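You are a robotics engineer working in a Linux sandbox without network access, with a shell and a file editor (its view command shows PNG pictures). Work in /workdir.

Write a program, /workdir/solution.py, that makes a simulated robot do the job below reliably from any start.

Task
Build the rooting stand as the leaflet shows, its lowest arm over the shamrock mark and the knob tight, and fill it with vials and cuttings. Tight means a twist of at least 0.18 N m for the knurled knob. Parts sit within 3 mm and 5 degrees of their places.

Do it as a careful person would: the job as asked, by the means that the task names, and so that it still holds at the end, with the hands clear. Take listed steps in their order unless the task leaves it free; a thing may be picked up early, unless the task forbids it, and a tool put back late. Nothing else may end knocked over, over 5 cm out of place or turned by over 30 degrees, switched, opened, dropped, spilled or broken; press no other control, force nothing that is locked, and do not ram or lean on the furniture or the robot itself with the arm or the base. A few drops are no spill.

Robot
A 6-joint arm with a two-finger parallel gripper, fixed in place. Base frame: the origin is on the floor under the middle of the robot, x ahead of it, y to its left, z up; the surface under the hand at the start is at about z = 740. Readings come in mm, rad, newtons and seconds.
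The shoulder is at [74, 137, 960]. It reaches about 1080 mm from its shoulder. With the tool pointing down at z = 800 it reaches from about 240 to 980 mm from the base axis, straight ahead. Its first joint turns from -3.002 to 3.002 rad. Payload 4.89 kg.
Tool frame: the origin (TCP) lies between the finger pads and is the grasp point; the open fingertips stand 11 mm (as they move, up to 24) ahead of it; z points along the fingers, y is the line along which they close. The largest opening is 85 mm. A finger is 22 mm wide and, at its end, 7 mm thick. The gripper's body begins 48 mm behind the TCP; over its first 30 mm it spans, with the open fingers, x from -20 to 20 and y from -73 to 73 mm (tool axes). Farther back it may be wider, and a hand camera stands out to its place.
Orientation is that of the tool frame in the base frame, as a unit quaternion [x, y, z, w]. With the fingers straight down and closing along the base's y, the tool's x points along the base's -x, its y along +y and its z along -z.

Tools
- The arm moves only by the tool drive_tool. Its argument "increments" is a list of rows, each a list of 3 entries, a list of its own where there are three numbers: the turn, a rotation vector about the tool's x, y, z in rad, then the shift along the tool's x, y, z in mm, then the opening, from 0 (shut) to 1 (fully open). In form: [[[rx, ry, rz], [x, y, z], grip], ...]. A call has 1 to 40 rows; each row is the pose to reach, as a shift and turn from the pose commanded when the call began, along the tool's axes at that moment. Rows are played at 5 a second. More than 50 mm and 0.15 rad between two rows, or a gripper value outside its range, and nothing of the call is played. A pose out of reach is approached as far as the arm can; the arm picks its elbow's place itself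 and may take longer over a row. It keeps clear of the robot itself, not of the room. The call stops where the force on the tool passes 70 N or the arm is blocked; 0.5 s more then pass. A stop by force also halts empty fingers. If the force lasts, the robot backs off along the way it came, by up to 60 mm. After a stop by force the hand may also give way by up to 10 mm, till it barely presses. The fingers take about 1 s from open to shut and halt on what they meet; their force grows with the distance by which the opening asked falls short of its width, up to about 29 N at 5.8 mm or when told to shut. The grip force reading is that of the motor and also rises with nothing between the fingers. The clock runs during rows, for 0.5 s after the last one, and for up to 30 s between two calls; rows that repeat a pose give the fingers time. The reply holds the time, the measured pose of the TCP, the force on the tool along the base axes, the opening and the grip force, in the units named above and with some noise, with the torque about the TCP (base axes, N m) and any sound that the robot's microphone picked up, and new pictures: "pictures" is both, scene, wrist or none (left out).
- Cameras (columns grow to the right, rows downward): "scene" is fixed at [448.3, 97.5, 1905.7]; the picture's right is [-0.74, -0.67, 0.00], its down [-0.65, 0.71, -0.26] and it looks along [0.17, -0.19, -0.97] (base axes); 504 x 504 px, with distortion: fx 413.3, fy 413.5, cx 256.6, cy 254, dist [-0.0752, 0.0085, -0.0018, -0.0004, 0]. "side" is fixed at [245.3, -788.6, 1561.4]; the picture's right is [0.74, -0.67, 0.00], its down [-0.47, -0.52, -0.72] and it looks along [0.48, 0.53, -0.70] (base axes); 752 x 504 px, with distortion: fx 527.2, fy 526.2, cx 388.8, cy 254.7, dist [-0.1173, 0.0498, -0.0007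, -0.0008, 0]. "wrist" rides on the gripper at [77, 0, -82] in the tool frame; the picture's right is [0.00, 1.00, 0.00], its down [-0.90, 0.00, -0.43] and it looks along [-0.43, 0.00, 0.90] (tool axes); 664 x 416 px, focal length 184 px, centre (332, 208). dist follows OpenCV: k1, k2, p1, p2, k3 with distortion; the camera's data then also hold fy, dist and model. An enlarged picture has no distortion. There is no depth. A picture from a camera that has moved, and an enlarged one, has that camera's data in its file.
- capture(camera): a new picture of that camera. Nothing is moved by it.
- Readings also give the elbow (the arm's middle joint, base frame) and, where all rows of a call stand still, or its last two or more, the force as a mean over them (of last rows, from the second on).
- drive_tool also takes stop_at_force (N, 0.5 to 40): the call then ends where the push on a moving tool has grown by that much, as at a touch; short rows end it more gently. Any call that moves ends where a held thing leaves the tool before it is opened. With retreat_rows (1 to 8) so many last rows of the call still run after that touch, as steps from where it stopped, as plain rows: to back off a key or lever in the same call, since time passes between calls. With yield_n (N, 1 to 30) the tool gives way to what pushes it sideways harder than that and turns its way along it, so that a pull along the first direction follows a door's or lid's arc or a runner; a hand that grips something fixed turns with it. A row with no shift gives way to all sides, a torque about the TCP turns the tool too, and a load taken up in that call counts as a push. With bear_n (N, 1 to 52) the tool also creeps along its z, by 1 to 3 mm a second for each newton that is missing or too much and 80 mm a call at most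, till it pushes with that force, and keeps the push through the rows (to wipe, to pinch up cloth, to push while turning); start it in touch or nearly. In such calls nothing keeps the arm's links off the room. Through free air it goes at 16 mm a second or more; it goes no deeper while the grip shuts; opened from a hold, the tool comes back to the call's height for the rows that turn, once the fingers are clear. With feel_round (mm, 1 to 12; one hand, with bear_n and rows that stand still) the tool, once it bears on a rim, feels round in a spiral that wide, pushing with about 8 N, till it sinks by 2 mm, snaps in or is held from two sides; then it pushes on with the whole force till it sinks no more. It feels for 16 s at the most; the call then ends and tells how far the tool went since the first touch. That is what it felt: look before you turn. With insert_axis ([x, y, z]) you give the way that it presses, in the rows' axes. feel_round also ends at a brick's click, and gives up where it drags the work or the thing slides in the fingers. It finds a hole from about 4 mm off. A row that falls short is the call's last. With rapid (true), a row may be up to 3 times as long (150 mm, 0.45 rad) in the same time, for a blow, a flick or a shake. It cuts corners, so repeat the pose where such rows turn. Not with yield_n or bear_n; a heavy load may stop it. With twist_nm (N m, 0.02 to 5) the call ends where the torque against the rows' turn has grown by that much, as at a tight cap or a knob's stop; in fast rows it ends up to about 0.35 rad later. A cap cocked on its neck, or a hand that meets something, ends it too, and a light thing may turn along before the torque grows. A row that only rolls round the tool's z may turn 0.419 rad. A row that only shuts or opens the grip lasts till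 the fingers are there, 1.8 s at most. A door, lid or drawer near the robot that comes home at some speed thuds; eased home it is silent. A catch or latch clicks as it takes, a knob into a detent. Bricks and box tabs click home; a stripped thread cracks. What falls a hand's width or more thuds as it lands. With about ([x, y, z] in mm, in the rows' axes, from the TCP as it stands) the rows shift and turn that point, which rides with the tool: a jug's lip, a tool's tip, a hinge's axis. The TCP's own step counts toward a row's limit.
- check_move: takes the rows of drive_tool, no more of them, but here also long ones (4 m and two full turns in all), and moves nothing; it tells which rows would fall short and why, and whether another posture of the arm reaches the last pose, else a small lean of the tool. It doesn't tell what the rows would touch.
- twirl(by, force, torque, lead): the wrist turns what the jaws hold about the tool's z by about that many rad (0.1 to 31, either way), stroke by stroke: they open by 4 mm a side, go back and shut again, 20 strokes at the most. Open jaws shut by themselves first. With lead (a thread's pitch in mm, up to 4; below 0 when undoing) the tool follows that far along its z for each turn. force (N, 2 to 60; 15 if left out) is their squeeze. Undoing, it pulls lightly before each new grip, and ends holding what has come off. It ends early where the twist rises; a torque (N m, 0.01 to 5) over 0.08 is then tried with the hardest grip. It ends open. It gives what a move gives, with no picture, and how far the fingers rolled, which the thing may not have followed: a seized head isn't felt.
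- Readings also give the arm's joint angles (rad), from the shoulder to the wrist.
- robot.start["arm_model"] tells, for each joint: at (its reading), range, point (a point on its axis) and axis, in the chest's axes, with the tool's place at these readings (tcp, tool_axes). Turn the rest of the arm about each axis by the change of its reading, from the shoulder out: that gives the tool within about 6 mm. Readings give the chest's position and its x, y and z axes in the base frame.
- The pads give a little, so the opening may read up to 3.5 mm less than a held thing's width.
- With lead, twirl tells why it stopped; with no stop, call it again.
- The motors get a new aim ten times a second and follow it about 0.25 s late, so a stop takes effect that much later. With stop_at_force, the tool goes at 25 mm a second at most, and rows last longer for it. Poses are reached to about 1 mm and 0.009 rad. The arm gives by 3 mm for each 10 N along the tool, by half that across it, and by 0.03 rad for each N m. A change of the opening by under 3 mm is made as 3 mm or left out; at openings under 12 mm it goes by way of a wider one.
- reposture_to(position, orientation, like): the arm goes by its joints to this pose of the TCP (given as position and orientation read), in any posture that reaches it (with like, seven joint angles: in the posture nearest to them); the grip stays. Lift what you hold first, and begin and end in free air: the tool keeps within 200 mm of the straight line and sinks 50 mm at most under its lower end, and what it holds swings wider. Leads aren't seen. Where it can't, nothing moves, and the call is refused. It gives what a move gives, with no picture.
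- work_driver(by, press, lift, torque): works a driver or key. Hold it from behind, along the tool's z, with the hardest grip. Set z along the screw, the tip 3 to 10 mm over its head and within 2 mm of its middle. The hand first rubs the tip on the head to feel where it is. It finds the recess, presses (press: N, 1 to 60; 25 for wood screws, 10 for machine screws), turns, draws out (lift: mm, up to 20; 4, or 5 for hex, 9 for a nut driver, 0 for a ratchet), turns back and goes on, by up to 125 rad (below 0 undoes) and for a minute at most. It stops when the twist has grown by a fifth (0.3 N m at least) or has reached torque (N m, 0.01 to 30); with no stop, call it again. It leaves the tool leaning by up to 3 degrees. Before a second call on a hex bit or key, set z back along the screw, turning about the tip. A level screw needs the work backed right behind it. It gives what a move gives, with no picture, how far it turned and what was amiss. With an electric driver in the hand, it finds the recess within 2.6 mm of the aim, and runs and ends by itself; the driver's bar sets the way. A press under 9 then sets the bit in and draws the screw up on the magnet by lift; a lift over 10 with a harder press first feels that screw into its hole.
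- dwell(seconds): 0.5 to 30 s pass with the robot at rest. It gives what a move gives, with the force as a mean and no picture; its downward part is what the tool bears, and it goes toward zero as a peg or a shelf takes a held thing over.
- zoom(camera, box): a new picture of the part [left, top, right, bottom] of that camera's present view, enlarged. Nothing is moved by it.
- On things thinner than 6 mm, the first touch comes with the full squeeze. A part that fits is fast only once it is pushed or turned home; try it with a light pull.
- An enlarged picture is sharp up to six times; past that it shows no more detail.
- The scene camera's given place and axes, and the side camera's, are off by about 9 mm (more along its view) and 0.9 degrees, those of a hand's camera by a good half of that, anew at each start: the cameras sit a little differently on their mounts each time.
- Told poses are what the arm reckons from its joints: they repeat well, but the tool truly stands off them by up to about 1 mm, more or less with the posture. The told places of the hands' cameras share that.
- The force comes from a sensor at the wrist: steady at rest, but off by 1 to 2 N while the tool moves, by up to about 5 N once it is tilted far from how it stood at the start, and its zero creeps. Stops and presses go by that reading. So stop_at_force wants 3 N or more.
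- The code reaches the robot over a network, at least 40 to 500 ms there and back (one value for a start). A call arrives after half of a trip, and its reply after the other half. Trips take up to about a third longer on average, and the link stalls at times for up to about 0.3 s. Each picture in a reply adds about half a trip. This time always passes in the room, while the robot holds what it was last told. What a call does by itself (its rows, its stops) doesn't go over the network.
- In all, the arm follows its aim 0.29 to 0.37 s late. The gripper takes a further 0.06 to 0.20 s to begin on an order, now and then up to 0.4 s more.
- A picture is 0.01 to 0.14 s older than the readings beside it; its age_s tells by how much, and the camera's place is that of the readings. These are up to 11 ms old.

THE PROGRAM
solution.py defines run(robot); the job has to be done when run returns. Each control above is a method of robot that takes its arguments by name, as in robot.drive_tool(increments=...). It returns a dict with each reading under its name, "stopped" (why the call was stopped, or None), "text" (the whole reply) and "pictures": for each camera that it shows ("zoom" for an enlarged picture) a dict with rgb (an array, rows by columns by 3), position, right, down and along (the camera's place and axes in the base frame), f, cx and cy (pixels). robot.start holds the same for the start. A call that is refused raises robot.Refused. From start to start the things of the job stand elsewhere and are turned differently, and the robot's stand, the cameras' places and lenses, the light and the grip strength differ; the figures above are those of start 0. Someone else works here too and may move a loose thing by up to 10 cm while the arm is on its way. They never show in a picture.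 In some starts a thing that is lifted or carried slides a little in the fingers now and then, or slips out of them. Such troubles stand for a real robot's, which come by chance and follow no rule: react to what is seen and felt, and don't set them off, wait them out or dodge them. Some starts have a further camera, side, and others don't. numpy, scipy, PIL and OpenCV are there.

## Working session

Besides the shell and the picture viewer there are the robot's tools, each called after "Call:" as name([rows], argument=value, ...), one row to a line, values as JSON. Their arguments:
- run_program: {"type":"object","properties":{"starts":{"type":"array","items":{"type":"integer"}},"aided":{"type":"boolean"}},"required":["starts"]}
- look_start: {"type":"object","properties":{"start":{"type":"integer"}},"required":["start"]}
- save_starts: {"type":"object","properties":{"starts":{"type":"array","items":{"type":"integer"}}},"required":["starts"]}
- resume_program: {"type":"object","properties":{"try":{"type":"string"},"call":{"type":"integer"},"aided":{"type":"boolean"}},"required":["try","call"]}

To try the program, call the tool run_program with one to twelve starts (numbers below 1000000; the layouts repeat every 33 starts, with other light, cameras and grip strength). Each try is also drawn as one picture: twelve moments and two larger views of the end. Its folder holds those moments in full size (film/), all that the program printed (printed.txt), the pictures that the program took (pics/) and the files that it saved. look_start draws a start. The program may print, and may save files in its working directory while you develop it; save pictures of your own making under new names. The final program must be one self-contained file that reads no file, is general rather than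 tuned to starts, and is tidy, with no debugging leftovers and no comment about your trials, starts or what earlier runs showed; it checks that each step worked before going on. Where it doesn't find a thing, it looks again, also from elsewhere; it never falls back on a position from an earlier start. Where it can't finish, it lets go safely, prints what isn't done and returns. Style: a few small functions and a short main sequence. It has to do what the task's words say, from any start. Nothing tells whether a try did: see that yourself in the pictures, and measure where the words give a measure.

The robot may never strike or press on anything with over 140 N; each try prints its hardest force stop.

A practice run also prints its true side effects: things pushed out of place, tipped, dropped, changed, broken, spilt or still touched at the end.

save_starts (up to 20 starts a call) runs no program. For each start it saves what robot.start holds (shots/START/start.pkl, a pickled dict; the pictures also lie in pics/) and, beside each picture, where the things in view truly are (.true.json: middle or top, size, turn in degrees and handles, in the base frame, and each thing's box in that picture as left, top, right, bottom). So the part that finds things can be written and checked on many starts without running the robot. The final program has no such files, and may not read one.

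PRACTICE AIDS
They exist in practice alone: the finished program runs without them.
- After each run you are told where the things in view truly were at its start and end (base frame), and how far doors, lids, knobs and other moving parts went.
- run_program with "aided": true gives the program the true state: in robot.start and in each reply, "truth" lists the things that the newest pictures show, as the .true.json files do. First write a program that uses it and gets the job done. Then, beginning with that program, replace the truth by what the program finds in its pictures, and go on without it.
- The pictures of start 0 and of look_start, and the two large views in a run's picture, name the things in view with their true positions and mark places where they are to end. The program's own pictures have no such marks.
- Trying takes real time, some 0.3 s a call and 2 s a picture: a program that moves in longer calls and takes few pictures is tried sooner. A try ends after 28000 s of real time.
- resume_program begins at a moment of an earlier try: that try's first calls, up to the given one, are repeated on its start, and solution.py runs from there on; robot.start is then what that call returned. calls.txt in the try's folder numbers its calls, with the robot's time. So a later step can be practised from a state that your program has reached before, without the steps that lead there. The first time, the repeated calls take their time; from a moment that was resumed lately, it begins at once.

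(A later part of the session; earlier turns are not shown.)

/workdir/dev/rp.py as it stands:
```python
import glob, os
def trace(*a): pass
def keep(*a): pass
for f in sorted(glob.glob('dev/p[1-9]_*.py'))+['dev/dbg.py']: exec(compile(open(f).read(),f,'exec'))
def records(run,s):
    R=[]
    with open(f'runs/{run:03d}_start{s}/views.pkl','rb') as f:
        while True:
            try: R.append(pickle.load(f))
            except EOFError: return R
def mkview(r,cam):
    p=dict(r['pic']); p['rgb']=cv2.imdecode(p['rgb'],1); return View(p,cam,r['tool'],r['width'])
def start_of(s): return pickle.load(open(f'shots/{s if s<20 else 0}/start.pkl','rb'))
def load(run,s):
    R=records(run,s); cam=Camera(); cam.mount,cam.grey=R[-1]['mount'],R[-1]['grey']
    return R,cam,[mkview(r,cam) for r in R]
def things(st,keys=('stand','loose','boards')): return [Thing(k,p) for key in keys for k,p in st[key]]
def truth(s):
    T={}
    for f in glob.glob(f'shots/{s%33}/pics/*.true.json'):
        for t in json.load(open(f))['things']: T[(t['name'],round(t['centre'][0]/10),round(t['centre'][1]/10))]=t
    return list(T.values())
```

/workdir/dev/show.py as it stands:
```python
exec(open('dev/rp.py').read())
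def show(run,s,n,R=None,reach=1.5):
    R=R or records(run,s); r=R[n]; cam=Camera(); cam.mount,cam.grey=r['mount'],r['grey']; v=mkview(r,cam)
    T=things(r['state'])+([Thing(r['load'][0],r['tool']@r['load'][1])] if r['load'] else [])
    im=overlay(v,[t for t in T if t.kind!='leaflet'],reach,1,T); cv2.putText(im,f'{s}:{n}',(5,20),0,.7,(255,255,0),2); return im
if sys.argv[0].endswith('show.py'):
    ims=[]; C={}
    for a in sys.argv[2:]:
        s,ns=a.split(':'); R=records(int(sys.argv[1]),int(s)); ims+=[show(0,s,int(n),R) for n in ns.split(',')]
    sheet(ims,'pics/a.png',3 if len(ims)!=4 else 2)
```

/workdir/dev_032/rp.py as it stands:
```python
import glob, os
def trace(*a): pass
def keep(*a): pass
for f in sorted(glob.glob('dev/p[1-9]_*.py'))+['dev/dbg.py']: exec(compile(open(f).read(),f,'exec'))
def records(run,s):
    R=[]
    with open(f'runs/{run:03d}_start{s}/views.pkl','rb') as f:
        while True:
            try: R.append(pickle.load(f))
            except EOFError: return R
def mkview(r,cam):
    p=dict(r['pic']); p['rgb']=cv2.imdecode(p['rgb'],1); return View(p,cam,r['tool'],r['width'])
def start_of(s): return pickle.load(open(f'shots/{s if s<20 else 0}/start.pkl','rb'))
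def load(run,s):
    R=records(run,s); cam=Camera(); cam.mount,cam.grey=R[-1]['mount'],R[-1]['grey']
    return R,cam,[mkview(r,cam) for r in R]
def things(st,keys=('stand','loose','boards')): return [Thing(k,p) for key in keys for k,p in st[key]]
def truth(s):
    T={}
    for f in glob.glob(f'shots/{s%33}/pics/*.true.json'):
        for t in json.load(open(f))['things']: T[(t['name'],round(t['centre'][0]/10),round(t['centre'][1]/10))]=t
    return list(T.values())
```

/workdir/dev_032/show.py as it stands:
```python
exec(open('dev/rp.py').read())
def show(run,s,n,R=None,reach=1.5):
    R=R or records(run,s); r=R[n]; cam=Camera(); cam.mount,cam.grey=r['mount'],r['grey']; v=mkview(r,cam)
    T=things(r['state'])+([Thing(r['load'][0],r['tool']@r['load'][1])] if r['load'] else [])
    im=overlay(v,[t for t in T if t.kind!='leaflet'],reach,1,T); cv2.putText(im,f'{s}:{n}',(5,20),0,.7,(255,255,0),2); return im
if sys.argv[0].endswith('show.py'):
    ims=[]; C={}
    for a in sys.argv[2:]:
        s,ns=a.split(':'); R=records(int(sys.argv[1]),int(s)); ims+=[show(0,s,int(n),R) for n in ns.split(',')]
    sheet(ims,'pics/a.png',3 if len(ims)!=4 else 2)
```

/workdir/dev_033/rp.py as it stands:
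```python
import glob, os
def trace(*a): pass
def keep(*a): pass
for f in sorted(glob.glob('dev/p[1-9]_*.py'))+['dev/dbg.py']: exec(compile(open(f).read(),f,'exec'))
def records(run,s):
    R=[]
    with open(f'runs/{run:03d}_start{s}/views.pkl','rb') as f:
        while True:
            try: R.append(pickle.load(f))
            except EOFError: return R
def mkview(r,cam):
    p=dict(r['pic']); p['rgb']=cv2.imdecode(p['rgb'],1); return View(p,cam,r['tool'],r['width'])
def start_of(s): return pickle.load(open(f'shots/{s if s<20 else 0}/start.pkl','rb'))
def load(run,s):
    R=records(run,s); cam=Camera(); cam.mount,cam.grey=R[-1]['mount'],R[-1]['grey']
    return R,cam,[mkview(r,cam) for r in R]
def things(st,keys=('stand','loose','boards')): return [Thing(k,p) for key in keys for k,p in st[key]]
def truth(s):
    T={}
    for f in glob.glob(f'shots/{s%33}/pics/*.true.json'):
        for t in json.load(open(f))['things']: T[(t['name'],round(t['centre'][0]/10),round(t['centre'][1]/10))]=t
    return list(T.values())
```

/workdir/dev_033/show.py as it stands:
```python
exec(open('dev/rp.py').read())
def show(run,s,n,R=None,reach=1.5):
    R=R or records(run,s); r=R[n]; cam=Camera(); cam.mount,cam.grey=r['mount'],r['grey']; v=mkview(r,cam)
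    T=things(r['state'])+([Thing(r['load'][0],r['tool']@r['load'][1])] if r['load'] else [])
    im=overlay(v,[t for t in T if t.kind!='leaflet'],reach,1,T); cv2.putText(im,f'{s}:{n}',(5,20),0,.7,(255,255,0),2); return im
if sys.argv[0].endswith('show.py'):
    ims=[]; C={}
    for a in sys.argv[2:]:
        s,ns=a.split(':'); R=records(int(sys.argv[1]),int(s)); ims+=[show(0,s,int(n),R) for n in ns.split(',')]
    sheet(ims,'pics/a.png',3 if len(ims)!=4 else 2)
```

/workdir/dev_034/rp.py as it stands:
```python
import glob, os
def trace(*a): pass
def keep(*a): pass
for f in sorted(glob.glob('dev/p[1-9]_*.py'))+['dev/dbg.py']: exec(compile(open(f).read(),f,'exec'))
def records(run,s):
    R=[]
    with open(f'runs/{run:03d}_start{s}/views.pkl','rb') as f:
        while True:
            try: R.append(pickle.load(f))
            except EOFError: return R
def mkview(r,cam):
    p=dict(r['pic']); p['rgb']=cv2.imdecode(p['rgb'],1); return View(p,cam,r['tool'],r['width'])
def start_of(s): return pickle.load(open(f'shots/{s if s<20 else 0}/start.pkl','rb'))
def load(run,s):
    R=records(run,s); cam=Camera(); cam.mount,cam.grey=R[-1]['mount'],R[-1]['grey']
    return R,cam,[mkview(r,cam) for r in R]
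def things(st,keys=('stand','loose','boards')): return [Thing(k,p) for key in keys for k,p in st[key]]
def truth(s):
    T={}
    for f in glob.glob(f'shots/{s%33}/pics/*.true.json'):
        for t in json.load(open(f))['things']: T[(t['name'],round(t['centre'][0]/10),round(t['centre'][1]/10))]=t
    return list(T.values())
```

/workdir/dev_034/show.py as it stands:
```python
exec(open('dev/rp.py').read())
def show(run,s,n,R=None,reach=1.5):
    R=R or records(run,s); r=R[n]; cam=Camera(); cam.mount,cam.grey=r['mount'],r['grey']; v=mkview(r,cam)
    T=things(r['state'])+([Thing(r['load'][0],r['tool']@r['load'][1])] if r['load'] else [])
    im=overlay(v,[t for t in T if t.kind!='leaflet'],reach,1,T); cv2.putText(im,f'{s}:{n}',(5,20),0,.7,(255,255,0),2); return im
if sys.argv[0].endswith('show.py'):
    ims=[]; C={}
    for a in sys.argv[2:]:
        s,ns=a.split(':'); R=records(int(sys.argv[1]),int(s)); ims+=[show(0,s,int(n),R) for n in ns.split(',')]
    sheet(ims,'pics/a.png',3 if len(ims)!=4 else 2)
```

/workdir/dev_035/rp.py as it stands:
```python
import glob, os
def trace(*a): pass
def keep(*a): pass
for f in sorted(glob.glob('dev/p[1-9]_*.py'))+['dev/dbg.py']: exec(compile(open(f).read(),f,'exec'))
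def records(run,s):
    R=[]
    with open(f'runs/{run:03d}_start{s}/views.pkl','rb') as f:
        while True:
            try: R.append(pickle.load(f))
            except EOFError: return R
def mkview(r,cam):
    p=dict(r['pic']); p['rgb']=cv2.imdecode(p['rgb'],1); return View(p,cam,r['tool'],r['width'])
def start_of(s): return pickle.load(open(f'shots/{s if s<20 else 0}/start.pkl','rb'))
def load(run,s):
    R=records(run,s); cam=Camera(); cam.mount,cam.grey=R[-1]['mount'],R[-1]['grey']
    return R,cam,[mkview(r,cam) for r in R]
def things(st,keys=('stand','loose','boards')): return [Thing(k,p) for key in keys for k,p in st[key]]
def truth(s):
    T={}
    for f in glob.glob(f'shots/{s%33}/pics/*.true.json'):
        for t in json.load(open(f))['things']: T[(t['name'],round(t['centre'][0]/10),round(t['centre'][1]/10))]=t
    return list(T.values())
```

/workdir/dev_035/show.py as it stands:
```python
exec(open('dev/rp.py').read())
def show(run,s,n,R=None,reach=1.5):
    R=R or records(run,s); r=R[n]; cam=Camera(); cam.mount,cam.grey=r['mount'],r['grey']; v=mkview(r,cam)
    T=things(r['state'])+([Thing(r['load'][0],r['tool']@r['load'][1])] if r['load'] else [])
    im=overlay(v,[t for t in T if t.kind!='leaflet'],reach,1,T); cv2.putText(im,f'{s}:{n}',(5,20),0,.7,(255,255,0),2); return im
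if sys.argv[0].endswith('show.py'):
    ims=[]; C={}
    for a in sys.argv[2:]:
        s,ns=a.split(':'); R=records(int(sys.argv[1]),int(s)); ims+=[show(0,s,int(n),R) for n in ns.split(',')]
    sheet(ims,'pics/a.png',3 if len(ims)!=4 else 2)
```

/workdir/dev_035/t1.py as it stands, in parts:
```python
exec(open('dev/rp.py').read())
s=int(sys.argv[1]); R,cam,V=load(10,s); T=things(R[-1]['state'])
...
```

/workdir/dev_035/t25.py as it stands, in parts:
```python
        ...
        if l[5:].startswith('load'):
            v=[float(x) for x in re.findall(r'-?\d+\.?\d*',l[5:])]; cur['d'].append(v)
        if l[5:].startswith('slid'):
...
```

```bash
cd /workdir && sed -n '/STEP 15 spider 0/,/STEP 16/p' runs/035_start35/trace.txt | cut -c1-250; grep "pinch\|choice spider\|choice purple" runs/035_start35/trace.txt
```

```text
2261 STEP 15 spider 0
2262 choice spider [497.0, -171.0, 757.0] cost 1.05 grip 0.88 place 0.16 tilt 81 at [-14.0, 0.0, 17.0]
2265   play 20 [415.60 -103.90 991.10] miss [-0.27, 0.16, -0.36] [0.15, -0.1, 0.07] F [-0.2, 0.5, 0.7] T [-0.04 -0.02 -0.03] w 40.10 0.00 t 1122.80  
2268   play 21 [410.90 -146.70 893.60] miss [0.58, -0.8, 0.5] [0.23, 0.11, 0.03] F [-0.6, -0.1, 0.8] T [0.01 -0.08 -0.02] w 40.10 0.10 t 1127.90  
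2269 view 121
2269 homing 0.93 True [-0.62, -0.3, 0.36] []
2270   play 6 [490.90 -174.30 815.80] miss [0.12, 0.6, 0.08] [-0.34, 0.01, 0.21] F [-0.7, 0.2, 1.0] T [-0.04 -0.10 0.00] w 40.10 0.00 t 1130.50  
2270 view 122
2270 homing 0.91 True [-0.69, -0.12, 0.86] []
2271   play 3 [489.90 -172.90 801.30] miss [-0.62, -0.35, -0.03] [0.32, -0.05, -0.19] F [-1.0, 0.0, 0.6] T [0.00 -0.12 -0.01] w 40.10 0.00 t 1132.40  
2273   play 8 5 [493.10 -172.90 771.70] miss [0.32, 0.61, -0.29] [-0.15, -0.01, -0.1] F [-0.3, -0.7, 0.7] T [0.09 -0.03 -0.01] w 40.10 0.00 t 1134.90  
2274   play 3 [493.10 -173.00 771.70] miss [-0.03, 0.09, -0.0] [0.0, -0.0, -0.0] F [-0.3, -0.3, 0.8] T [0.04 -0.03 -0.01] w 25.20 0.60 t 1136.90  
2281 pinch 24.70 25.20 [0.60 0.50 0.50 0.60 0.90 0.90]
2283   play 9 12 [492.90 -172.60 816.30] miss [-0.11, -0.35, 0.29] [0.0, -0.0, -0.0] F [-0.5, 0.0, 0.1] T [-0.02 -0.05 -0.03] w 25.20 0.40 t 1147.00  
2284 view 123
2284 load 0.88 0.88 [0.23, 0.41, 0.51] [-0.06, 0.11, -0.41]
2291   play 23 [506.30 -7.80 1015.30] miss [0.55, -0.19, -0.52] [-0.09, -0.1, -0.12] F [-3.9, -0.8, 2.4] T [-0.22 -0.18 -0.56] w 25.20 0.20 t 1153.10  
2292 view 124
2295   play 7 [497.70 -115.50 897.10] miss [-0.15, -0.28, 0.11] [-0.09, -0.1, -0.12] F [-3.4, -0.4, 3.0] T [-0.32 -0.21 -0.46] w 25.20 0.30 t 1156.10  
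2296 view 125
2298   play 6 [555.80 -9.90 913.40] miss [-0.35, 0.59, 0.48] [0.22, 0.34, 0.07] F [-3.5, -1.3, 2.5] T [-0.24 -0.21 -0.53] w 25.20 0.40 t 1158.60  
2299 view 126
2300 stand 0.54 [0.62, -0.63, -0.04] 0.08
2300 host 0.47 [0.21, 0.46, 0.05] [-0.02, 0.01, -0.0]
2300 load 0.93 0.93 [0.03, 0.16, 0.05] [-0.01, 0.11, -0.09]
2303   play 5 [506.70 -7.40 913.10] miss [-0.02, -0.27, 0.29] [0.19, -0.07, -0.11] F [-3.1, -0.8, 2.6] T [-0.26 -0.18 -0.44] w 25.20 0.60 t 1161.80  
2309   play 25 3.50 [507.20 -7.70 860.70] miss [0.8, 0.09, -0.3] [-0.43, -0.0, -0.02] F [-3.8, -0.4, 2.6] T [-0.28 -0.21 -0.52] w 25.20 0.40 t 1167.80  
2309 slid [0.15, -0.12, 2.54] [-0.7, 0.4, 0.0]
2313   play 3 [507.20 -7.70 860.70] miss [0.0, 0.0, 0.0] [-0.0, -0.0, 0.0] F [-3.7, -0.3, 2.7] T [-0.27 -0.22 -0.50] w 47.90 0.00 t 1169.80  
2314   play 3 [507.20 -7.70 860.70] miss [0.0, 0.0, 0.0] [-0.0, -0.0, 0.0] F [-3.6, -0.4, 2.6] T [-0.26 -0.20 -0.49] w 47.90 0.10 t 1171.30  
2315   play 7 [522.00 -49.30 867.30] miss [-0.51, -0.13, 0.36] [0.04, -0.06, -0.05] F [-3.6, -0.2, 2.5] T [-0.28 -0.18 -0.48] w 47.90 0.00 t 1173.70  
2316 view 127
2316 seated spider 1 0.71 [0.5, -0.32, -0.56] [-0.45, 0.04, 0.02]
2316 STEP 16 purple 0
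2262 choice spider [497.0, -171.0, 757.0] cost 1.05 grip 0.88 place 0.16 tilt 81 at [-14.0, 0.0, 17.0]
2281 pinch 24.70 25.20 [0.60 0.50 0.50 0.60 0.90 0.90]
2316 choice purple [610.0, -424.0, 756.0] cost 1.06 grip 0.88 place 0.17 tilt 81 at [-14.0, 0.0, 17.0]
2334 pinch 24.70 23.50 [2.00 1.80 1.70 2.10 2.70 2.20]
2367 choice spider [863.0, -446.0, 755.0] cost 2.05 grip 1.33 place 0.54 tilt 63 at [-13.0, 0.0, 23.0]
2383 pinch 24.70 24.50 [0.10 0.10 0.00 0.00 0.00 0.00]
2390 pinch 24.20 24.50 [0.00 0.00 0.10 0.10 0.00 0.20]
2400 pinch 23.70 23.50 [0.60 0.80 0.60 0.70 0.40 0.80]
2433 choice purple [530.0, 69.0, 756.0] cost 3.25 grip 1.84 place 0.16 tilt 81 at [-17.0, 0.0, 17.0]
2450 pinch 24.70 24.80 [0.80 0.70 0.80 1.00 1.30 1.00]
```

```bash
cd /workdir && sed -n '/STEP 4 arm 0/,/STEP 8 arm 2/p' runs/035_start52/trace.txt | grep -v "  play" | cut -c1-420
```

```text
 696 STEP 4 arm 0
 696 choice arm [857.0, -90.0, 747.0] cost 0.19 grip 0.00 place 0.01 tilt 45 at [-9.0, 0.0, 26.0]
 707 view 44
 707 homing 0.92 True [-0.52, 0.38, -0.04] []
 710 view 45
 710 homing 0.93 True [-0.34, 0.51, -0.21] []
 721 view 46
 721 load 0.90 0.90 [-0.24, 0.01, -0.15] [-0.02, 0.07, 0.06]
 727 SETBACK it slipped out
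 727 STEP 4 arm 1
 733 view 47
 736 view 48
 739 view 49
 743 view 50
 747 map [[arm [955.0, -213.0, 747.0] 0.70] [spacer [705.0, -258.0, 749.0] 0.87] [washer [678.0, -199.0, 745.0] 0.80]]
 747 STEP 4 arm 2
 747 choice arm [955.0, -213.0, 747.0] cost 0.62 grip 0.36 place 0.07 tilt 27 at [6.0, -0.0, 27.0]
 758 view 51
 758 homing 0.89 True [-0.65, 0.31, -0.05] []
 761 view 52
 761 homing 0.90 True [-0.29, 0.31, -0.29] []
 774 view 53
 774 load 0.97 0.97 [0.28, 0.14, -0.24] [-0.07, 0.04, 0.11]
 783 view 54
 783 stand 0.76 [0.43, -0.71, 0.05] 0.01
 783 load 0.90 0.90 [0.25, 0.08, -0.43] [-0.12, 0.19, 0.11]
 808 slid [0.05, 0.23, 0.77] [-0.1, 0.1, 0.7]
 816 view 55
 816 seated arm 1 0.81 [-0.39, 0.06, 0.99] [-0.24, 4.27, 0.31]
 816 STEP 5 spacer 0
 817 choice spacer [724.0, 5.0, 749.0] cost 1.00 grip 0.88 place 0.07 tilt 45 at [-10.0, 0.0, 28.0]
 823 view 56
 823 homing 0.98 True [0.07, 0.55, -0.01] []
 826 view 57
 826 homing 0.92 True [0.01, 0.07, -0.15] []
 840 view 58
 840 load 0.86 0.86 [0.05, 0.32, -0.04] [0.03, 0.06, 0.03]
 861 view 59
 865 view 60
 865 stand 0.45 [-0.27, 0.59, 0.01] -0.00
 865 load 0.77 0.77 [-0.02, 0.11, 0.01] [0.01, -0.09, 0.02]
 884 slid [-0.06, 0.25, -0.84] [0.6, 1.1, 4.1]
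 893 view 61
 893 seated spacer 1 0.62 [-0.3, 1.06, 0.24] [0.71, -0.09, -0.06]
 893 STEP 6 arm 0
 894 choice arm [1021.0, -313.0, 747.0] cost 9.14 grip 6.00 place 0.00 tilt 45 at [2.0, -9.0, 27.0]
 905 view 62
 905 homing 0.93 True [-0.79, 0.41, -0.06] []
 909 view 63
 909 homing 0.47 False [-0.72, 0.39, -0.13] [arm]
 919 view 64
 924 view 65
 927 view 66
 929 map [[arm [1056.0, -256.0, 747.0] 0.77]]
 929 SETBACK things are not where they were
 929 STEP 6 arm 1
 930 choice arm [1056.0, -256.0, 747.0] cost 12.46 grip 12.00 place 0.00 tilt 45 at [5.0, -17.0, 27.0]
 937 view 67
 937 homing 0.92 True [0.0, -0.4, -0.03] []
 941 view 68
 941 homing 0.91 True [-0.28, -0.11, 0.01] []
 967 view 69
 971 view 70
 974 view 71
 975 map [[arm [1060.0, -277.0, 747.0] 0.78]]
 975 SETBACK the grip missed
 975 STEP 6 arm 2
 976 choice arm [1060.0, -277.0, 747.0] cost 14.07 grip 12.00 place 0.00 tilt 45 at [57.0, 1.0, 27.0]
 983 view 72
 983 homing 0.90 True [0.31, -0.0, -0.02] []
 985 view 73
 985 homing 0.89 True [0.25, -0.25, -0.12] []
1008 view 74
1012 view 75
1014 view 76
1016 map [[arm [1040.0, -255.0, 746.0] 0.80]]
1016 SETBACK the grip missed
1016 STEP 6 arm 3
1017 choice arm [1040.0, -255.0, 746.0] cost 3.68 grip 3.00 place 0.00 tilt 45 at [27.0, -2.0, 27.0]
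1023 view 77
1023 homing 0.93 True [-0.65, -0.15, -0.05] []
1026 view 78
1026 homing 0.93 True [-0.45, -0.14, -0.12] []
1038 view 79
1038 load 0.97 0.97 [1.04, -0.25, 0.65] [-0.3, 0.17, 0.3]
1038 put down arm [627.51, -20.75, 740.78] 0.03
1062 view 80
1064 view 81
1068 view 82
1071 view 83
1072 map [[arm [647.0, 11.0, 746.0] 0.73]]
1072 STEP 6 arm 4
1072 choice arm [647.0, 11.0, 746.0] cost 0.28 grip 0.00 place 0.01 tilt 45 at [9.0, -0.0, 26.0]
1076 view 84
1076 homing 0.92 True [-0.81, -0.25, -0.07] []
1079 view 85
1079 homing 0.92 True [-0.4, 0.04, -0.04] []
1089 view 86
1089 load 0.91 0.91 [0.46, 0.39, -0.09] [-0.21, 0.06, 0.19]
1095 view 87
1099 view 88
1099 stand 0.48 [0.01, 0.15, 0.02] -0.01
1099 load 0.83 0.83 [-0.51, 0.13, 0.4] [-0.01, 0.02, 0.02]
1114 slid [-0.47, 0.19, -0.72] [0.4, -1.0, 2.9]
1120 view 89
1121 seated arm 1 0.87 [-0.16, 0.23, -0.79] [-0.85, 1.34, 0.24]
1121 STEP 7 spacer 0
1121 choice spacer [705.0, -258.0, 749.0] cost 0.98 grip 0.88 place 0.04 tilt 45 at [-10.0, 0.0, 28.0]
1125 view 90
1125 homing 0.94 True [0.02, 0.4, -0.0] []
1127 view 91
1127 homing 0.85 True [-0.01, 0.2, -0.06] []
1138 view 92
1138 load 0.82 0.82 [0.11, 0.07, 0.4] [0.0, 0.07, 0.0]
1144 view 93
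1148 view 94
1148 stand 0.48 [0.18, -0.47, 0.03] 0.01
1148 load 0.78 0.78 [-0.34, 0.02, 0.35] [-0.01, 0.01, -0.0]
1167 slid [0.49, 0.55, -1.27] [0.8, -0.8, 2.0]
1174 view 95
1174 seated spacer 1 0.76 [-0.55, 0.13, 0.13] [-0.03, -1.52, 0.12]
1174 STEP 8 arm 0
1182 view 96
1184 view 97
1187 view 98
1190 view 99
1192 view 100
1195 view 101
1197 view 102
1200 view 103
1203 view 104
1208 view 105
1210 view 106
1212 view 107
1215 view 108
1219 view 109
1250 map [[foot [662.0, -450.0, 839.0] 0.48] [collar [662.0, -450.0, 773.0] 0.00] [sleeve [662.0, -450.0, 799.0] 0.00] [arm [664.0, -487.0, 825.0] 0.00] [spacer [662.0, -450.0, 839.0] 0.00] [arm [699.0, -448.0, 853.0] 0.00] [spacer [662.0, -450.0, 867.0] 0.00] [arm [660.0, -412.0, 881.0] 0.00] [spacer [662.0, -450.0, 895.0] 0.00] [tall rack [382.0, -686.0, 761.0] 0.88] [low rack [456.0, -611.0, 756.0] 0.84] [vial [54
1250 SETBACK none is to be seen or reached
1250 STEP 8 arm 1
1272 view 110
1274 view 111
1277 view 112
1279 view 113
1281 view 114
1284 view 115
1286 view 116
1288 view 117
1292 view 118
1294 view 119
1296 view 120
1298 view 121
1300 view 122
1326 map [[foot [662.0, -450.0, 839.0] 0.48] [collar [662.0, -450.0, 773.0] 0.00] [sleeve [662.0, -450.0, 799.0] 0.00] [arm [664.0, -487.0, 825.0] 0.00] [spacer [662.0, -450.0, 839.0] 0.00] [arm [699.0, -448.0, 853.0] 0.00] [spacer [662.0, -450.0, 867.0] 0.00] [arm [660.0, -412.0, 881.0] 0.00] [spacer [662.0, -450.0, 895.0] 0.00] [tall rack [382.0, -686.0, 762.0] 0.96] [low rack [456.0, -612.0, 756.0] 0.90] [vial [30
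1326 SETBACK none is to be seen or reached
1326 STEP 8 arm 2
```

```bash
cd /workdir && python3 dev/show.py 35 37:113,114,116,117,118,119 && cp pics/a.png pics/b.png && python3 dev/show.py 35 52:47,48,49,50 && sed -n '/STEP 8 arm 0/,/STEP 10 knob 0/p' runs/035_start37/trace.txt | grep -v "  play" | cut -c1-200 | tail -42; grep "stand \|calibrated" runs/035_start37/trace.txt
```

```text
1202 homing 0.91 True [-0.54, 0.17, -0.09] []
1205 view 97
1205 homing 0.93 True [-0.3, 0.59, -0.35] []
1217 view 98
1217 load 0.58 0.58 [-1.86, 0.0, -0.45] [-0.03, 0.72, -0.01]
1217 put down arm [546.81, 146.4, 740.81] 0.32
1247 view 99
1250 view 100
1254 view 101
1257 view 102
1260 map [[tall rack [684.0, 302.0, 762.0] 0.93] [vial [772.0, 216.0, 777.0] 0.89] [vial [688.0, 132.0, 777.0] 0.88] [arm [565.0, 124.0, 747.0] 0.79]]
1260 STEP 8 arm 6
1260 choice arm [565.0, 124.0, 747.0] cost 0.33 grip 0.18 place 0.00 tilt 36 at [7.0, -0.0, 27.0]
1267 view 103
1267 homing 0.90 True [-0.12, -0.51, -0.11] []
1269 view 104
1269 homing 0.90 True [0.27, -0.23, -0.53] []
1279 view 105
1279 load 0.95 0.95 [0.21, 0.23, -0.26] [-0.05, -0.02, 0.1]
1289 view 106
1291 view 107
1292 stand 0.72 [0.03, 0.3, -0.02] 0.02
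1292 load 0.74 0.74 [-0.09, 0.22, -0.22] [-0.16, 0.12, 0.15]
1314 slid [-0.22, -0.08, -0.75] [0.5, -0.1, 0.7]
1322 view 108
1322 seated arm 1 0.69 [-1.08, -0.15, 0.41] [0.23, 3.94, 0.15]
1322 STEP 9 washer 0
1323 choice washer [191.0, 702.0, 745.0] cost 1.93 grip 1.68 place 0.09 tilt 45 at [-10.0, 0.0, 26.0]
1327 view 109
1327 homing 0.86 True [-0.82, 0.11, 0.01] []
1329 view 110
1329 homing 0.76 True [-0.39, -0.11, -0.08] []
1342 view 111
1342 load 0.85 0.85 [1.02, 0.14, -1.54] [-0.01, 0.11, -0.01]
1347 view 112
1350 view 113
1351 stand 0.51 [-0.09, -0.41, 0.0] -0.00
1351 load 0.84 0.84 [0.21, 0.02, -0.23] [-0.02, 0.1, -0.01]
1370 slid [-0.25, -0.37, 1.5] [-0.9, -0.1, 0.6]
1379 view 114
1379 seated washer 1 0.83 [0.36, 0.39, -0.3] [-0.57, -0.3, 0.0]
1379 STEP 10 knob 0
  65 calibrated 0.86 [387.75, 551.89, 740.81] [-3.11, -2.24, 2.17, 0.01, 0.0, 0.01] facing 57.11
 483 stand 0.85 [-0.7, -0.23, -0.02] 0.07
 544 stand 0.52 [-0.24, 0.18, 0.02] 0.20
 607 stand 0.36 [0.41, -0.53, 0.0] -0.06
 664 stand 0.70 [0.12, -0.08, -0.03] -0.01
 723 stand 0.71 [0.6, 0.26, -0.02] -0.00
 796 stand 0.61 [-0.37, 0.12, -0.0] -0.03
 871 stand 0.72 [-0.34, -0.04, -0.01] 0.04
 945 stand 0.56 [0.25, -0.06, 0.01] -0.06
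1292 stand 0.72 [0.03, 0.3, -0.02] 0.02
1351 stand 0.51 [-0.09, -0.41, 0.0] -0.00
1404 stand 0.73 [0.23, -0.33, -0.07] -0.16
```

View /workdir/pics/b.png

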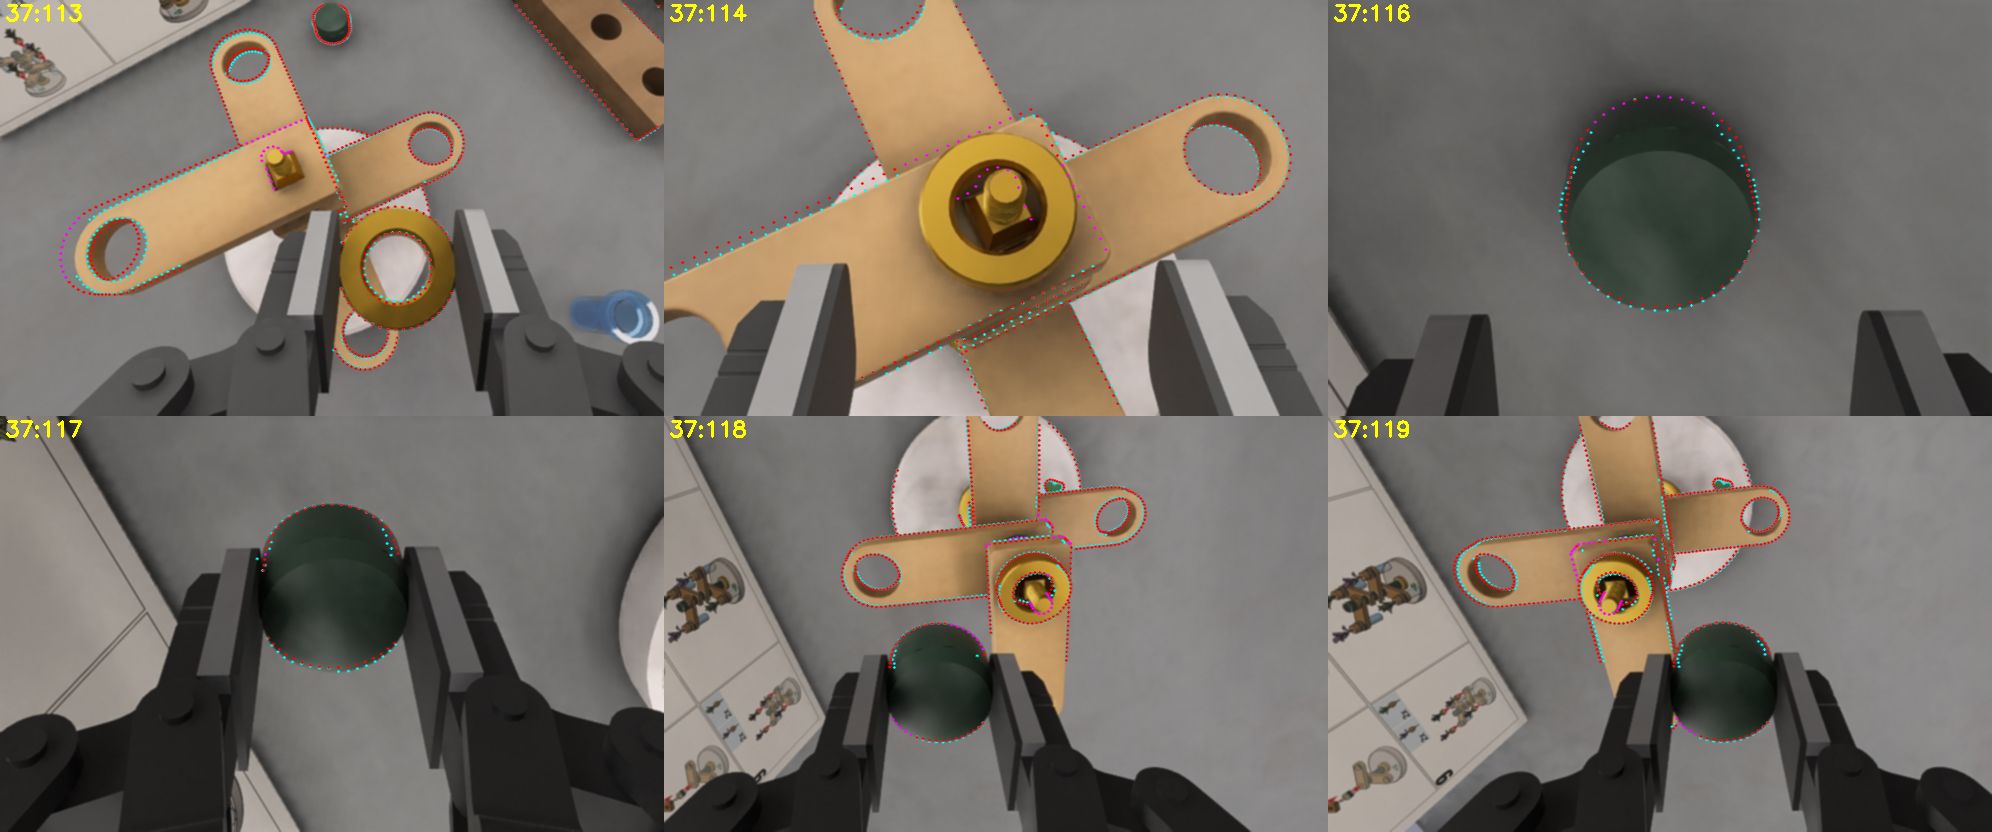

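View /workdir/pics/a.png

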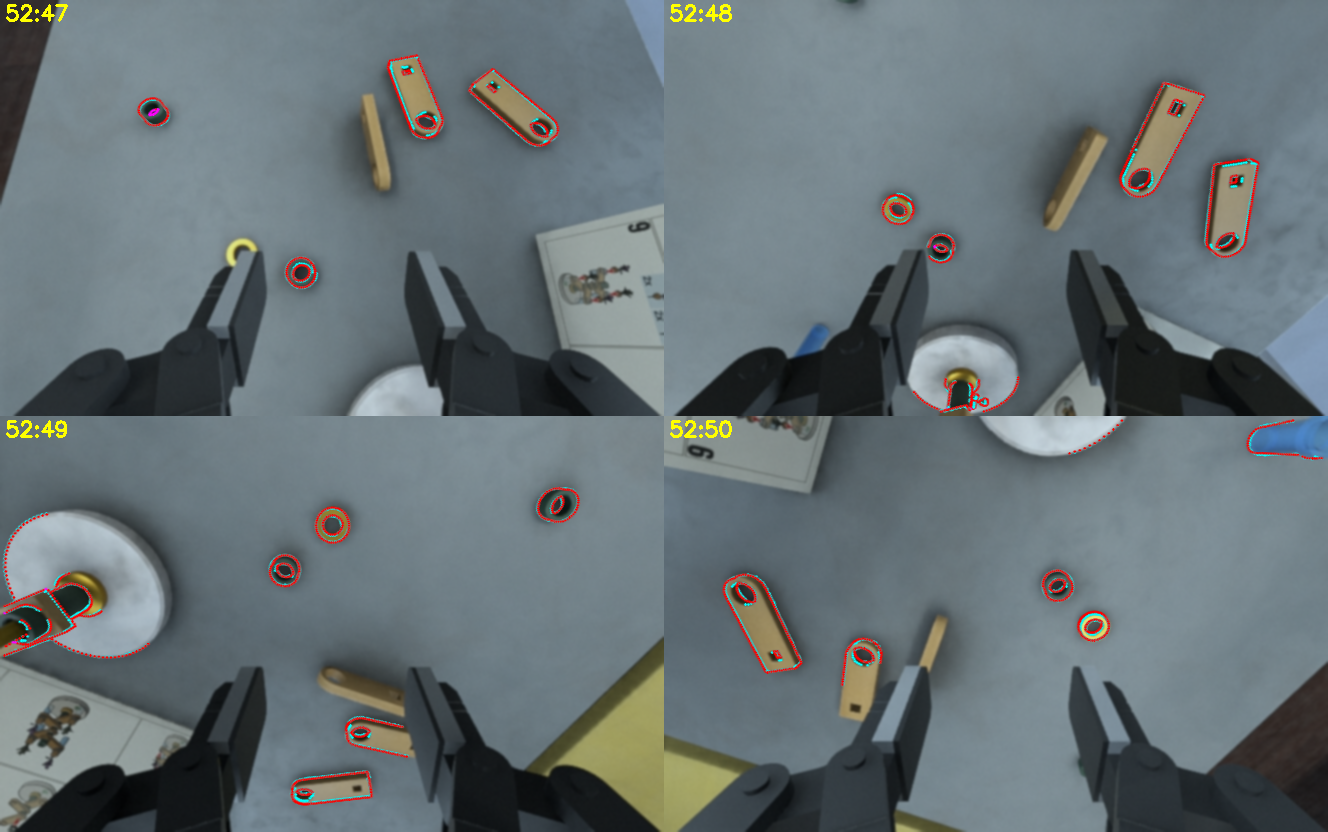

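```bash
cd /workdir && sed -n '/STEP 17 spider 0/,/STEP 18/p' runs/035_start35/trace.txt | cut -c1-250; cat dev/t16.py; cat runs/035_start35/printed.txt | tail -5; ls runs/035_start35 runs/035_start35/film
```

```text
2366 STEP 17 spider 0
2367 choice spider [863.0, -446.0, 755.0] cost 2.05 grip 1.33 place 0.54 tilt 63 at [-13.0, 0.0, 23.0]
2368   route 9 0.00 23.56 [24.29, 151.5]
2372   play 36 [901.60 -427.40 916.10] miss [1.2, -0.63, 0.25] [-0.02, 0.18, -0.06] F [-1.3, 0.6, 0.2] T [-0.12 -0.11 -0.06] w 40.10 0.00 t 1238.50  
2373 view 135
2373 homing 0.93 True [0.12, 0.72, 0.29] []
2374   play 6 [847.10 -452.50 812.20] miss [-0.53, 0.18, -0.52] [0.03, 0.03, 0.3] F [-0.7, 0.4, 0.2] T [-0.09 -0.05 -0.04] w 40.10 0.00 t 1241.00  
2375 view 136
2375 homing 0.86 True [-0.36, 0.66, 1.21] []
2376   play 3 [850.20 -450.90 798.30] miss [-0.14, 0.0, -0.21] [0.23, 0.09, -0.06] F [-0.6, 0.4, 0.3] T [-0.08 -0.05 -0.03] w 40.10 0.00 t 1243.00  
2377   play 8 5 [860.00 -446.80 769.50] miss [-0.12, -0.37, 0.48] [-0.21, 0.09, 0.13] F [-0.7, 0.8, 0.6] T [-0.15 -0.04 -0.06] w 40.10 0.00 t 1245.60  
2379   play 3 [860.00 -446.70 769.70] miss [-0.11, 0.09, -0.17] [0.0, -0.0, -0.0] F [-0.7, 0.6, 0.2] T [-0.12 -0.05 -0.04] w 24.50 0.10 t 1247.80 stopped in row 3: the held thing left the tool; the commanded pose is now the measured one 
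2383 pinch 24.70 24.50 [0.10 0.10 0.00 0.00 0.00 0.00]
2384   play 3 [860.00 -446.70 769.70] miss [0.0, 0.0, 0.0] [0.0, -0.0, -0.0] F [-0.5, 0.6, 0.5] T [-0.13 -0.02 -0.05] w 40.50 0.10 t 1257.20  
2385   play 3 [860.00 -446.70 769.70] miss [0.0, 0.0, 0.0] [0.0, -0.0, -0.0] F [-0.5, 0.6, 0.2] T [-0.12 -0.03 -0.04] w 40.50 0.00 t 1258.70  
2386   play 3 [860.00 -446.70 769.70] miss [0.0, 0.0, 0.0] [0.0, -0.0, -0.0] F [-0.7, 0.3, 0.3] T [-0.08 -0.04 -0.04] w 24.50 0.00 t 1260.60  
2390 pinch 24.20 24.50 [0.00 0.00 0.10 0.10 0.00 0.20]
2391   play 3 [860.00 -446.70 769.70] miss [0.0, 0.0, 0.0] [0.0, -0.0, -0.0] F [-0.6, 0.6, 0.4] T [-0.13 -0.02 -0.05] w 40.50 0.20 t 1270.20  
2391   play 3 [860.00 -446.70 769.70] miss [0.0, 0.0, 0.0] [0.0, -0.0, -0.0] F [-0.6, 0.4, 0.2] T [-0.09 -0.03 -0.04] w 40.50 0.10 t 1271.80  
2393   play 3 [860.00 -446.70 769.70] miss [0.0, 0.0, 0.0] [0.0, -0.0, -0.0] F [-0.6, 0.7, 0.3] T [-0.13 -0.03 -0.06] w 23.50 0.30 t 1273.70  
2400 pinch 23.70 23.50 [0.60 0.80 0.60 0.70 0.40 0.80]
2403   play 9 12 [859.90 -446.80 814.00] miss [0.37, -0.04, 0.61] [0.0, -0.0, 0.0] F [-0.6, 0.2, -0.2] T [-0.06 -0.07 -0.05] w 23.50 0.50 t 1283.90  
2403 view 137
2403 load 0.41 0.41 [0.24, -0.0, 0.32] [-0.0, 0.11, 0.0]
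2409   play 23 [352.00 18.20 1021.00] miss [0.82, -0.74, -0.44] [-0.08, -0.09, -0.11] F [-2.3, -0.2, 2.0] T [-0.24 -0.12 -0.29] w 23.50 0.80 t 1290.00  
2410 view 138
2412   play 5 [306.70 3.30 981.90] miss [-0.36, 0.1, -0.1] [0.24, 0.08, 0.0] F [-3.0, 0.2, 2.1] T [-0.28 -0.16 -0.39] w 23.50 0.70 t 1292.50  
2413 view 139
2415   play 6 [397.10 -2.50 1007.10] miss [0.31, 0.68, 0.23] [-0.14, 0.02, 0.15] F [-3.6, 0.4, 2.0] T [-0.30 -0.19 -0.47] w 23.50 0.60 t 1295.00  
2416 view 140
2417 stand 0.66 [-0.58, 0.08, -0.03] 0.03
2417 host 0.00 [0.0, 0.0, 0.0] [-0.0, 0.0, -0.0]
2417 load 0.58 0.58 [0.05, -0.01, 0.17] [0.0, 0.08, 0.01]
2420   play 5 [351.90 17.90 974.80] miss [-0.33, -0.26, -0.16] [0.09, -0.12, -0.25] F [-2.5, 0.1, 1.8] T [-0.24 -0.12 -0.31] w 23.50 0.70 t 1298.30  
2427   play 25 3.50 [351.90 17.70 921.50] miss [-0.42, -0.25, -0.34] [-0.18, 0.21, 0.06] F [-2.7, 0.1, 1.9] T [-0.28 -0.10 -0.33] w 23.50 1.10 t 1304.30  
2427 slid [-0.28, -0.47, 1.48] [-0.2, 0.0, 0.1]
2430   play 3 [351.90 17.70 921.50] miss [0.0, 0.0, 0.0] [0.0, -0.0, -0.0] F [-2.7, 0.1, 2.1] T [-0.30 -0.11 -0.35] w 46.90 0.00 t 1306.30  
2431   play 3 [351.90 17.70 921.50] miss [0.0, 0.0, 0.0] [0.0, -0.0, -0.0] F [-2.6, 0.3, 2.4] T [-0.33 -0.10 -0.32] w 46.90 0.10 t 1307.80  
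2432   play 7 [348.50 -21.80 941.70] miss [0.15, -0.53, 0.51] [-0.0, 0.0, -0.0] F [-2.9, 0.8, 1.9] T [-0.30 -0.13 -0.38] w 46.90 0.10 t 1310.20  
2433 view 141
2433 seated spider 1 0.36 [-0.28, -0.1, -0.04] [-0.07, 0.16, -0.01]
2433 STEP 18 purple 0
import re,glob,sys
for f in sorted(sum([glob.glob(f'runs/{r}_start*/trace.txt') for r in sys.argv[1:]],[])):
    L=open(f).read().split('\n'); out=[]
    for i,l in enumerate(L):
        m=re.search(r'choice (spider|purple) .*tilt (-?\d+) at (.*)',l)
        if m:
            j=i+1; ws=[]; hom=''; res='?'; z=''
            while j<len(L) and 'STEP' not in L[j]:
                x=L[j]
                if 'homing' in x: hom=re.search(r'\[(.*?)\]',x).group(1).split()[-1]
                w=re.search(r'play 3 \[.*? (\S+)\] .* w (2\d\.\d+) (\S+) t \S+ (\w*)',x)
                if w and res=='?': ws.append('%s/%s%s'%(w.group(2)[:-1],w.group(3)[:-1],'!' if w.group(4) else '')); z=w.group(1)
                if ' load ' in x and res=='?': res='ok'
                if 'SETBACK' in x: res+=' '+x.split('SETBACK')[1]
                j+=1
            if ws: print(f[5:16],m.group(1)[:2],m.group(2),m.group(3),'dz',hom,'z',z,' '.join(ws),res)
twist 0.32 7
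The stand is built and filled.
runs/035_start35:
calls.txt
film
film.png
pics
printed.txt
solution.py
trace.txt
views.pkl

runs/035_start35/film:
00_0s.png
01_38s.png
02_114s.png
03_146s.png
04_210s.png
05_306s.png
06_427s.png
07_589s.png
08_892s.png
09_1045s.png
10_1223s.png
11_1393s.png
```

```bash
cd /workdir && cat > dev/t28.py <<'EOF'
exec(open('dev/rp.py').read())
import re
np.set_printoptions(precision=2,suppress=True,linewidth=200)
num=lambda s:[float(x) for x in re.findall(r'-?\d+\.?\d*',s)]
for d in sorted(sum([glob.glob(f'runs/{r}_start*') for r in sys.argv[1:]],[])):
    L=open(d+'/trace.txt').read().split('\n'); i=[k for k,l in enumerate(L) if l[5:].startswith('twirl')]
    if not i: continue
    j=max(k for k in range(i[0]) if 'choice knob' in L[k])
    loads=np.sum([num(l[5:])[2:5] for l in L[j:i[0]] if l[5:].startswith('load')],0)
    p=num(L[i[0]-1].split('[')[1]); first=num(L[i[0]].rsplit('[',1)[1]); last=num(L[i[-1]].rsplit('[',1)[1])
    t=[l for l in L if l[5:].startswith('tighten')]; e=num(t[-1].rsplit('[',1)[1])
    n=max(int(l.split()[-1]) for l in L[j:i[0]] if l[5:].startswith('view'))
    R=records(int(d[5:8]),int(d.split('start')[1])); tool=R[n]['tool']
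    dd=np.subtract(e,p); loc=dd@tool[:3,:3]
    print(d[5:],'load',loads,'end-start tool frame',loc,'stopped' in L[i[0]-1],'|',L[i[0]].split('|',1)[1][:60])
EOF
python3 dev/t28.py 033 034 035
```

```text
033_start0 load [ 2.15  0.1  -2.82] end-start tool frame [ 1.68 -0.58  2.61] True |  fingers rolled: 15.882 | strokes: 6 [1.49, 0.55, 12.22]
033_start1 load [ 0.94 -0.09 -0.18] end-start tool frame [ 1.24 -0.23  6.  ] True |  fingers rolled: 17.977 | strokes: 7 [-1.41, -0.85, 4.46]
033_start12 load [ 1.38 -0.15 -2.51] end-start tool frame [0.46 0.08 4.6 ] True |  fingers rolled: 16.232 | strokes: 6 [-0.12, -1.35, 7.67]
033_start13 load [ 0.55  0.03 -0.97] end-start tool frame [3.14 0.55 6.59] True |  fingers rolled: 14.312 | strokes: 6 [-2.07, 0.81, 6.66]
033_start15 load [ 0.19 -0.16 -0.2 ] end-start tool frame [-0.18  1.02  2.8 ] True |  fingers rolled: 18.85 | strokes: 7 [-0.1, 1.18, 9.2]
033_start18 load [ 1.08  0.03 -0.99] end-start tool frame [ 0.78  0.45 11.9 ] True |  fingers rolled: 16.406 | strokes: 6 [-0.94, 1.18, 5.51]
033_start19 load [ 1.28 -0.21 -2.19] end-start tool frame [1.19 0.6  5.61] True |  fingers rolled: 17.104 | strokes: 6 [1.2, 0.63, 10.88]
033_start2 load [ 0.42 -0.02 -1.38] end-start tool frame [ 0.31 -0.3   9.  ] True |  fingers rolled: 19.199 | strokes: 7 [0.8, -0.28, 6.85]
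033_start3 load [ 0.35  0.02 -0.99] end-start tool frame [0.88 0.54 5.2 ] True |  fingers rolled: 18.5 | strokes: 7 [-0.92, 0.25, 9.86]
033_start8 load [-0.11 -0.07 -0.94] end-start tool frame [1.6  0.63 4.1 ] True |  fingers rolled: 17.977 | strokes: 7 [-0.91, 0.65, 10.17]
033_start9 load [ 0.65 -0.02  0.11] end-start tool frame [0.57 0.13 4.71] True |  fingers rolled: 17.279 | strokes: 7 [-0.17, -0.06, 5.42]
034_start10 load [ 1.27 -0.13 -2.28] end-start tool frame [ 0.6   0.17 12.2 ] True |  fingers rolled: 17.453 | strokes: 7 [-0.83, 0.85, 6.63]
034_start11 load [-0.26 -0.1  -0.59] end-start tool frame [ 0.77 -1.01  7.6 ] True |  fingers rolled: 17.279 | strokes: 7 [0.72, -1.55, 9.08]
034_start13 load [ 0.41  0.21 -0.2 ] end-start tool frame [2.64 0.26 5.52] True |  fingers rolled: 17.453 | strokes: 7 [-1.72, -0.6, 5.25]
034_start14 load [ 0.39 -0.07 -1.15] end-start tool frame [1.03 0.51 4.3 ] True |  fingers rolled: 18.675 | strokes: 7 [0.21, 0.12, 5.9]
034_start16 load [0.12 0.13 0.14] end-start tool frame [-0.8 -0.9  5.7] True |  fingers rolled: 18.151 | strokes: 7 [1.69, 0.26, 9.7]
034_start17 load [ 0.21 -0.18 -0.79] end-start tool frame [0.31 0.34 5.8 ] True |  fingers rolled: 17.977 | strokes: 7 [-0.82, 0.64, 6.26]
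034_start18 load [0.08 0.16 0.23] end-start tool frame [ 0.  -0.1 10.3] True |  fingers rolled: 18.326 | strokes: 7 [0.32, -0.48, 4.4]
034_start5 load [-0.03 -0.18  0.63] end-start tool frame [-1.04  0.89  5.61] True |  fingers rolled: 18.151 | strokes: 7 [0.77, 1.65, 8.71]
034_start6 load [ 1.27 -0.01 -1.5 ] end-start tool frame [0.8  0.45 6.1 ] True |  fingers rolled: 17.279 | strokes: 7 [0.03, 1.19, 5.4]
034_start7 load [-0.18  0.02 -0.14] end-start tool frame [0.29 0.04 4.8 ] True |  fingers rolled: 18.5 | strokes: 7 [1.22, 0.58, 5.16]
034_start8 load [ 0.85 -0.09 -0.21] end-start tool frame [ 0.59 -0.4   1.7 ] True |  fingers rolled: 18.5 | strokes: 7 [-0.83, 0.47, 6.46]
034_start9 load [-0.29  0.01 -0.89] end-start tool frame [-0.45 -0.68  1.91] True |  fingers rolled: 17.104 | strokes: 6 [-0.25, -0.56, 10.32]
035_start33 load [ 2.02  0.49 -2.67] end-start tool frame [ 1.08 -0.97  5.81] True |  fingers rolled: 15.882 | strokes: 6 [1.23, 0.88, 11.49]
035_start34 load [-1.81 -0.09 -0.53] end-start tool frame [-0.24  0.3   3.5 ] False |  fingers rolled: 18.326 | strokes: 7 [-0.9, 0.98, 3.12]
035_start35 load [ 1.45  0.   -2.36] end-start tool frame [2.33 0.12 3.5 ] True |  fingers rolled: 17.628 | strokes: 7 [-1.58, 1.98, 8.51]
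035_start36 load [ 0.46 -0.06 -1.01] end-start tool frame [-0.45 -0.29  5.4 ] True |  fingers rolled: 15.184 | strokes: 6 [0.57, 0.56, 4.98]
035_start37 load [ 1.28 -0.09 -2.27] end-start tool frame [ 1.86 -1.75 20.71] True |  heard: thud | fingers rolled: 3.84 | strokes: 2 | stopped: 
035_start40 load [ 0.38 -0.06  0.04] end-start tool frame [-0.71  0.36  5.2 ] True |  fingers rolled: 18.5 | strokes: 7 [1.28, 0.82, 7.63]
035_start45 load [ 1.21 -0.04 -2.12] end-start tool frame [1.63 0.61 7.01] True |  fingers rolled: 19.373 | strokes: 7 [-0.89, -2.1, 11.14]
035_start46 load [ 0.43 -0.06 -0.8 ] end-start tool frame [0.57 0.56 5.6 ] True |  fingers rolled: 18.85 | strokes: 7 [-0.56, -0.61, 5.7]
035_start47 load [ 1.62  0.31 -2.48] end-start tool frame [ 0.21 -0.1   5.9 ] True |  fingers rolled: 15.882 | strokes: 6 [0.12, 0.1, 7.93]
035_start48 load [-0.09 -0.2   0.2 ] end-start tool frame [0.3  0.42 3.8 ] True |  fingers rolled: 15.359 | strokes: 6 [-0.35, -0.02, 5.1]
035_start51 load [ 2.03 -0.1  -2.76] end-start tool frame [1.42 0.17 4.8 ] True |  fingers rolled: 16.755 | strokes: 6 [1.18, -2.28, 13.91]
```

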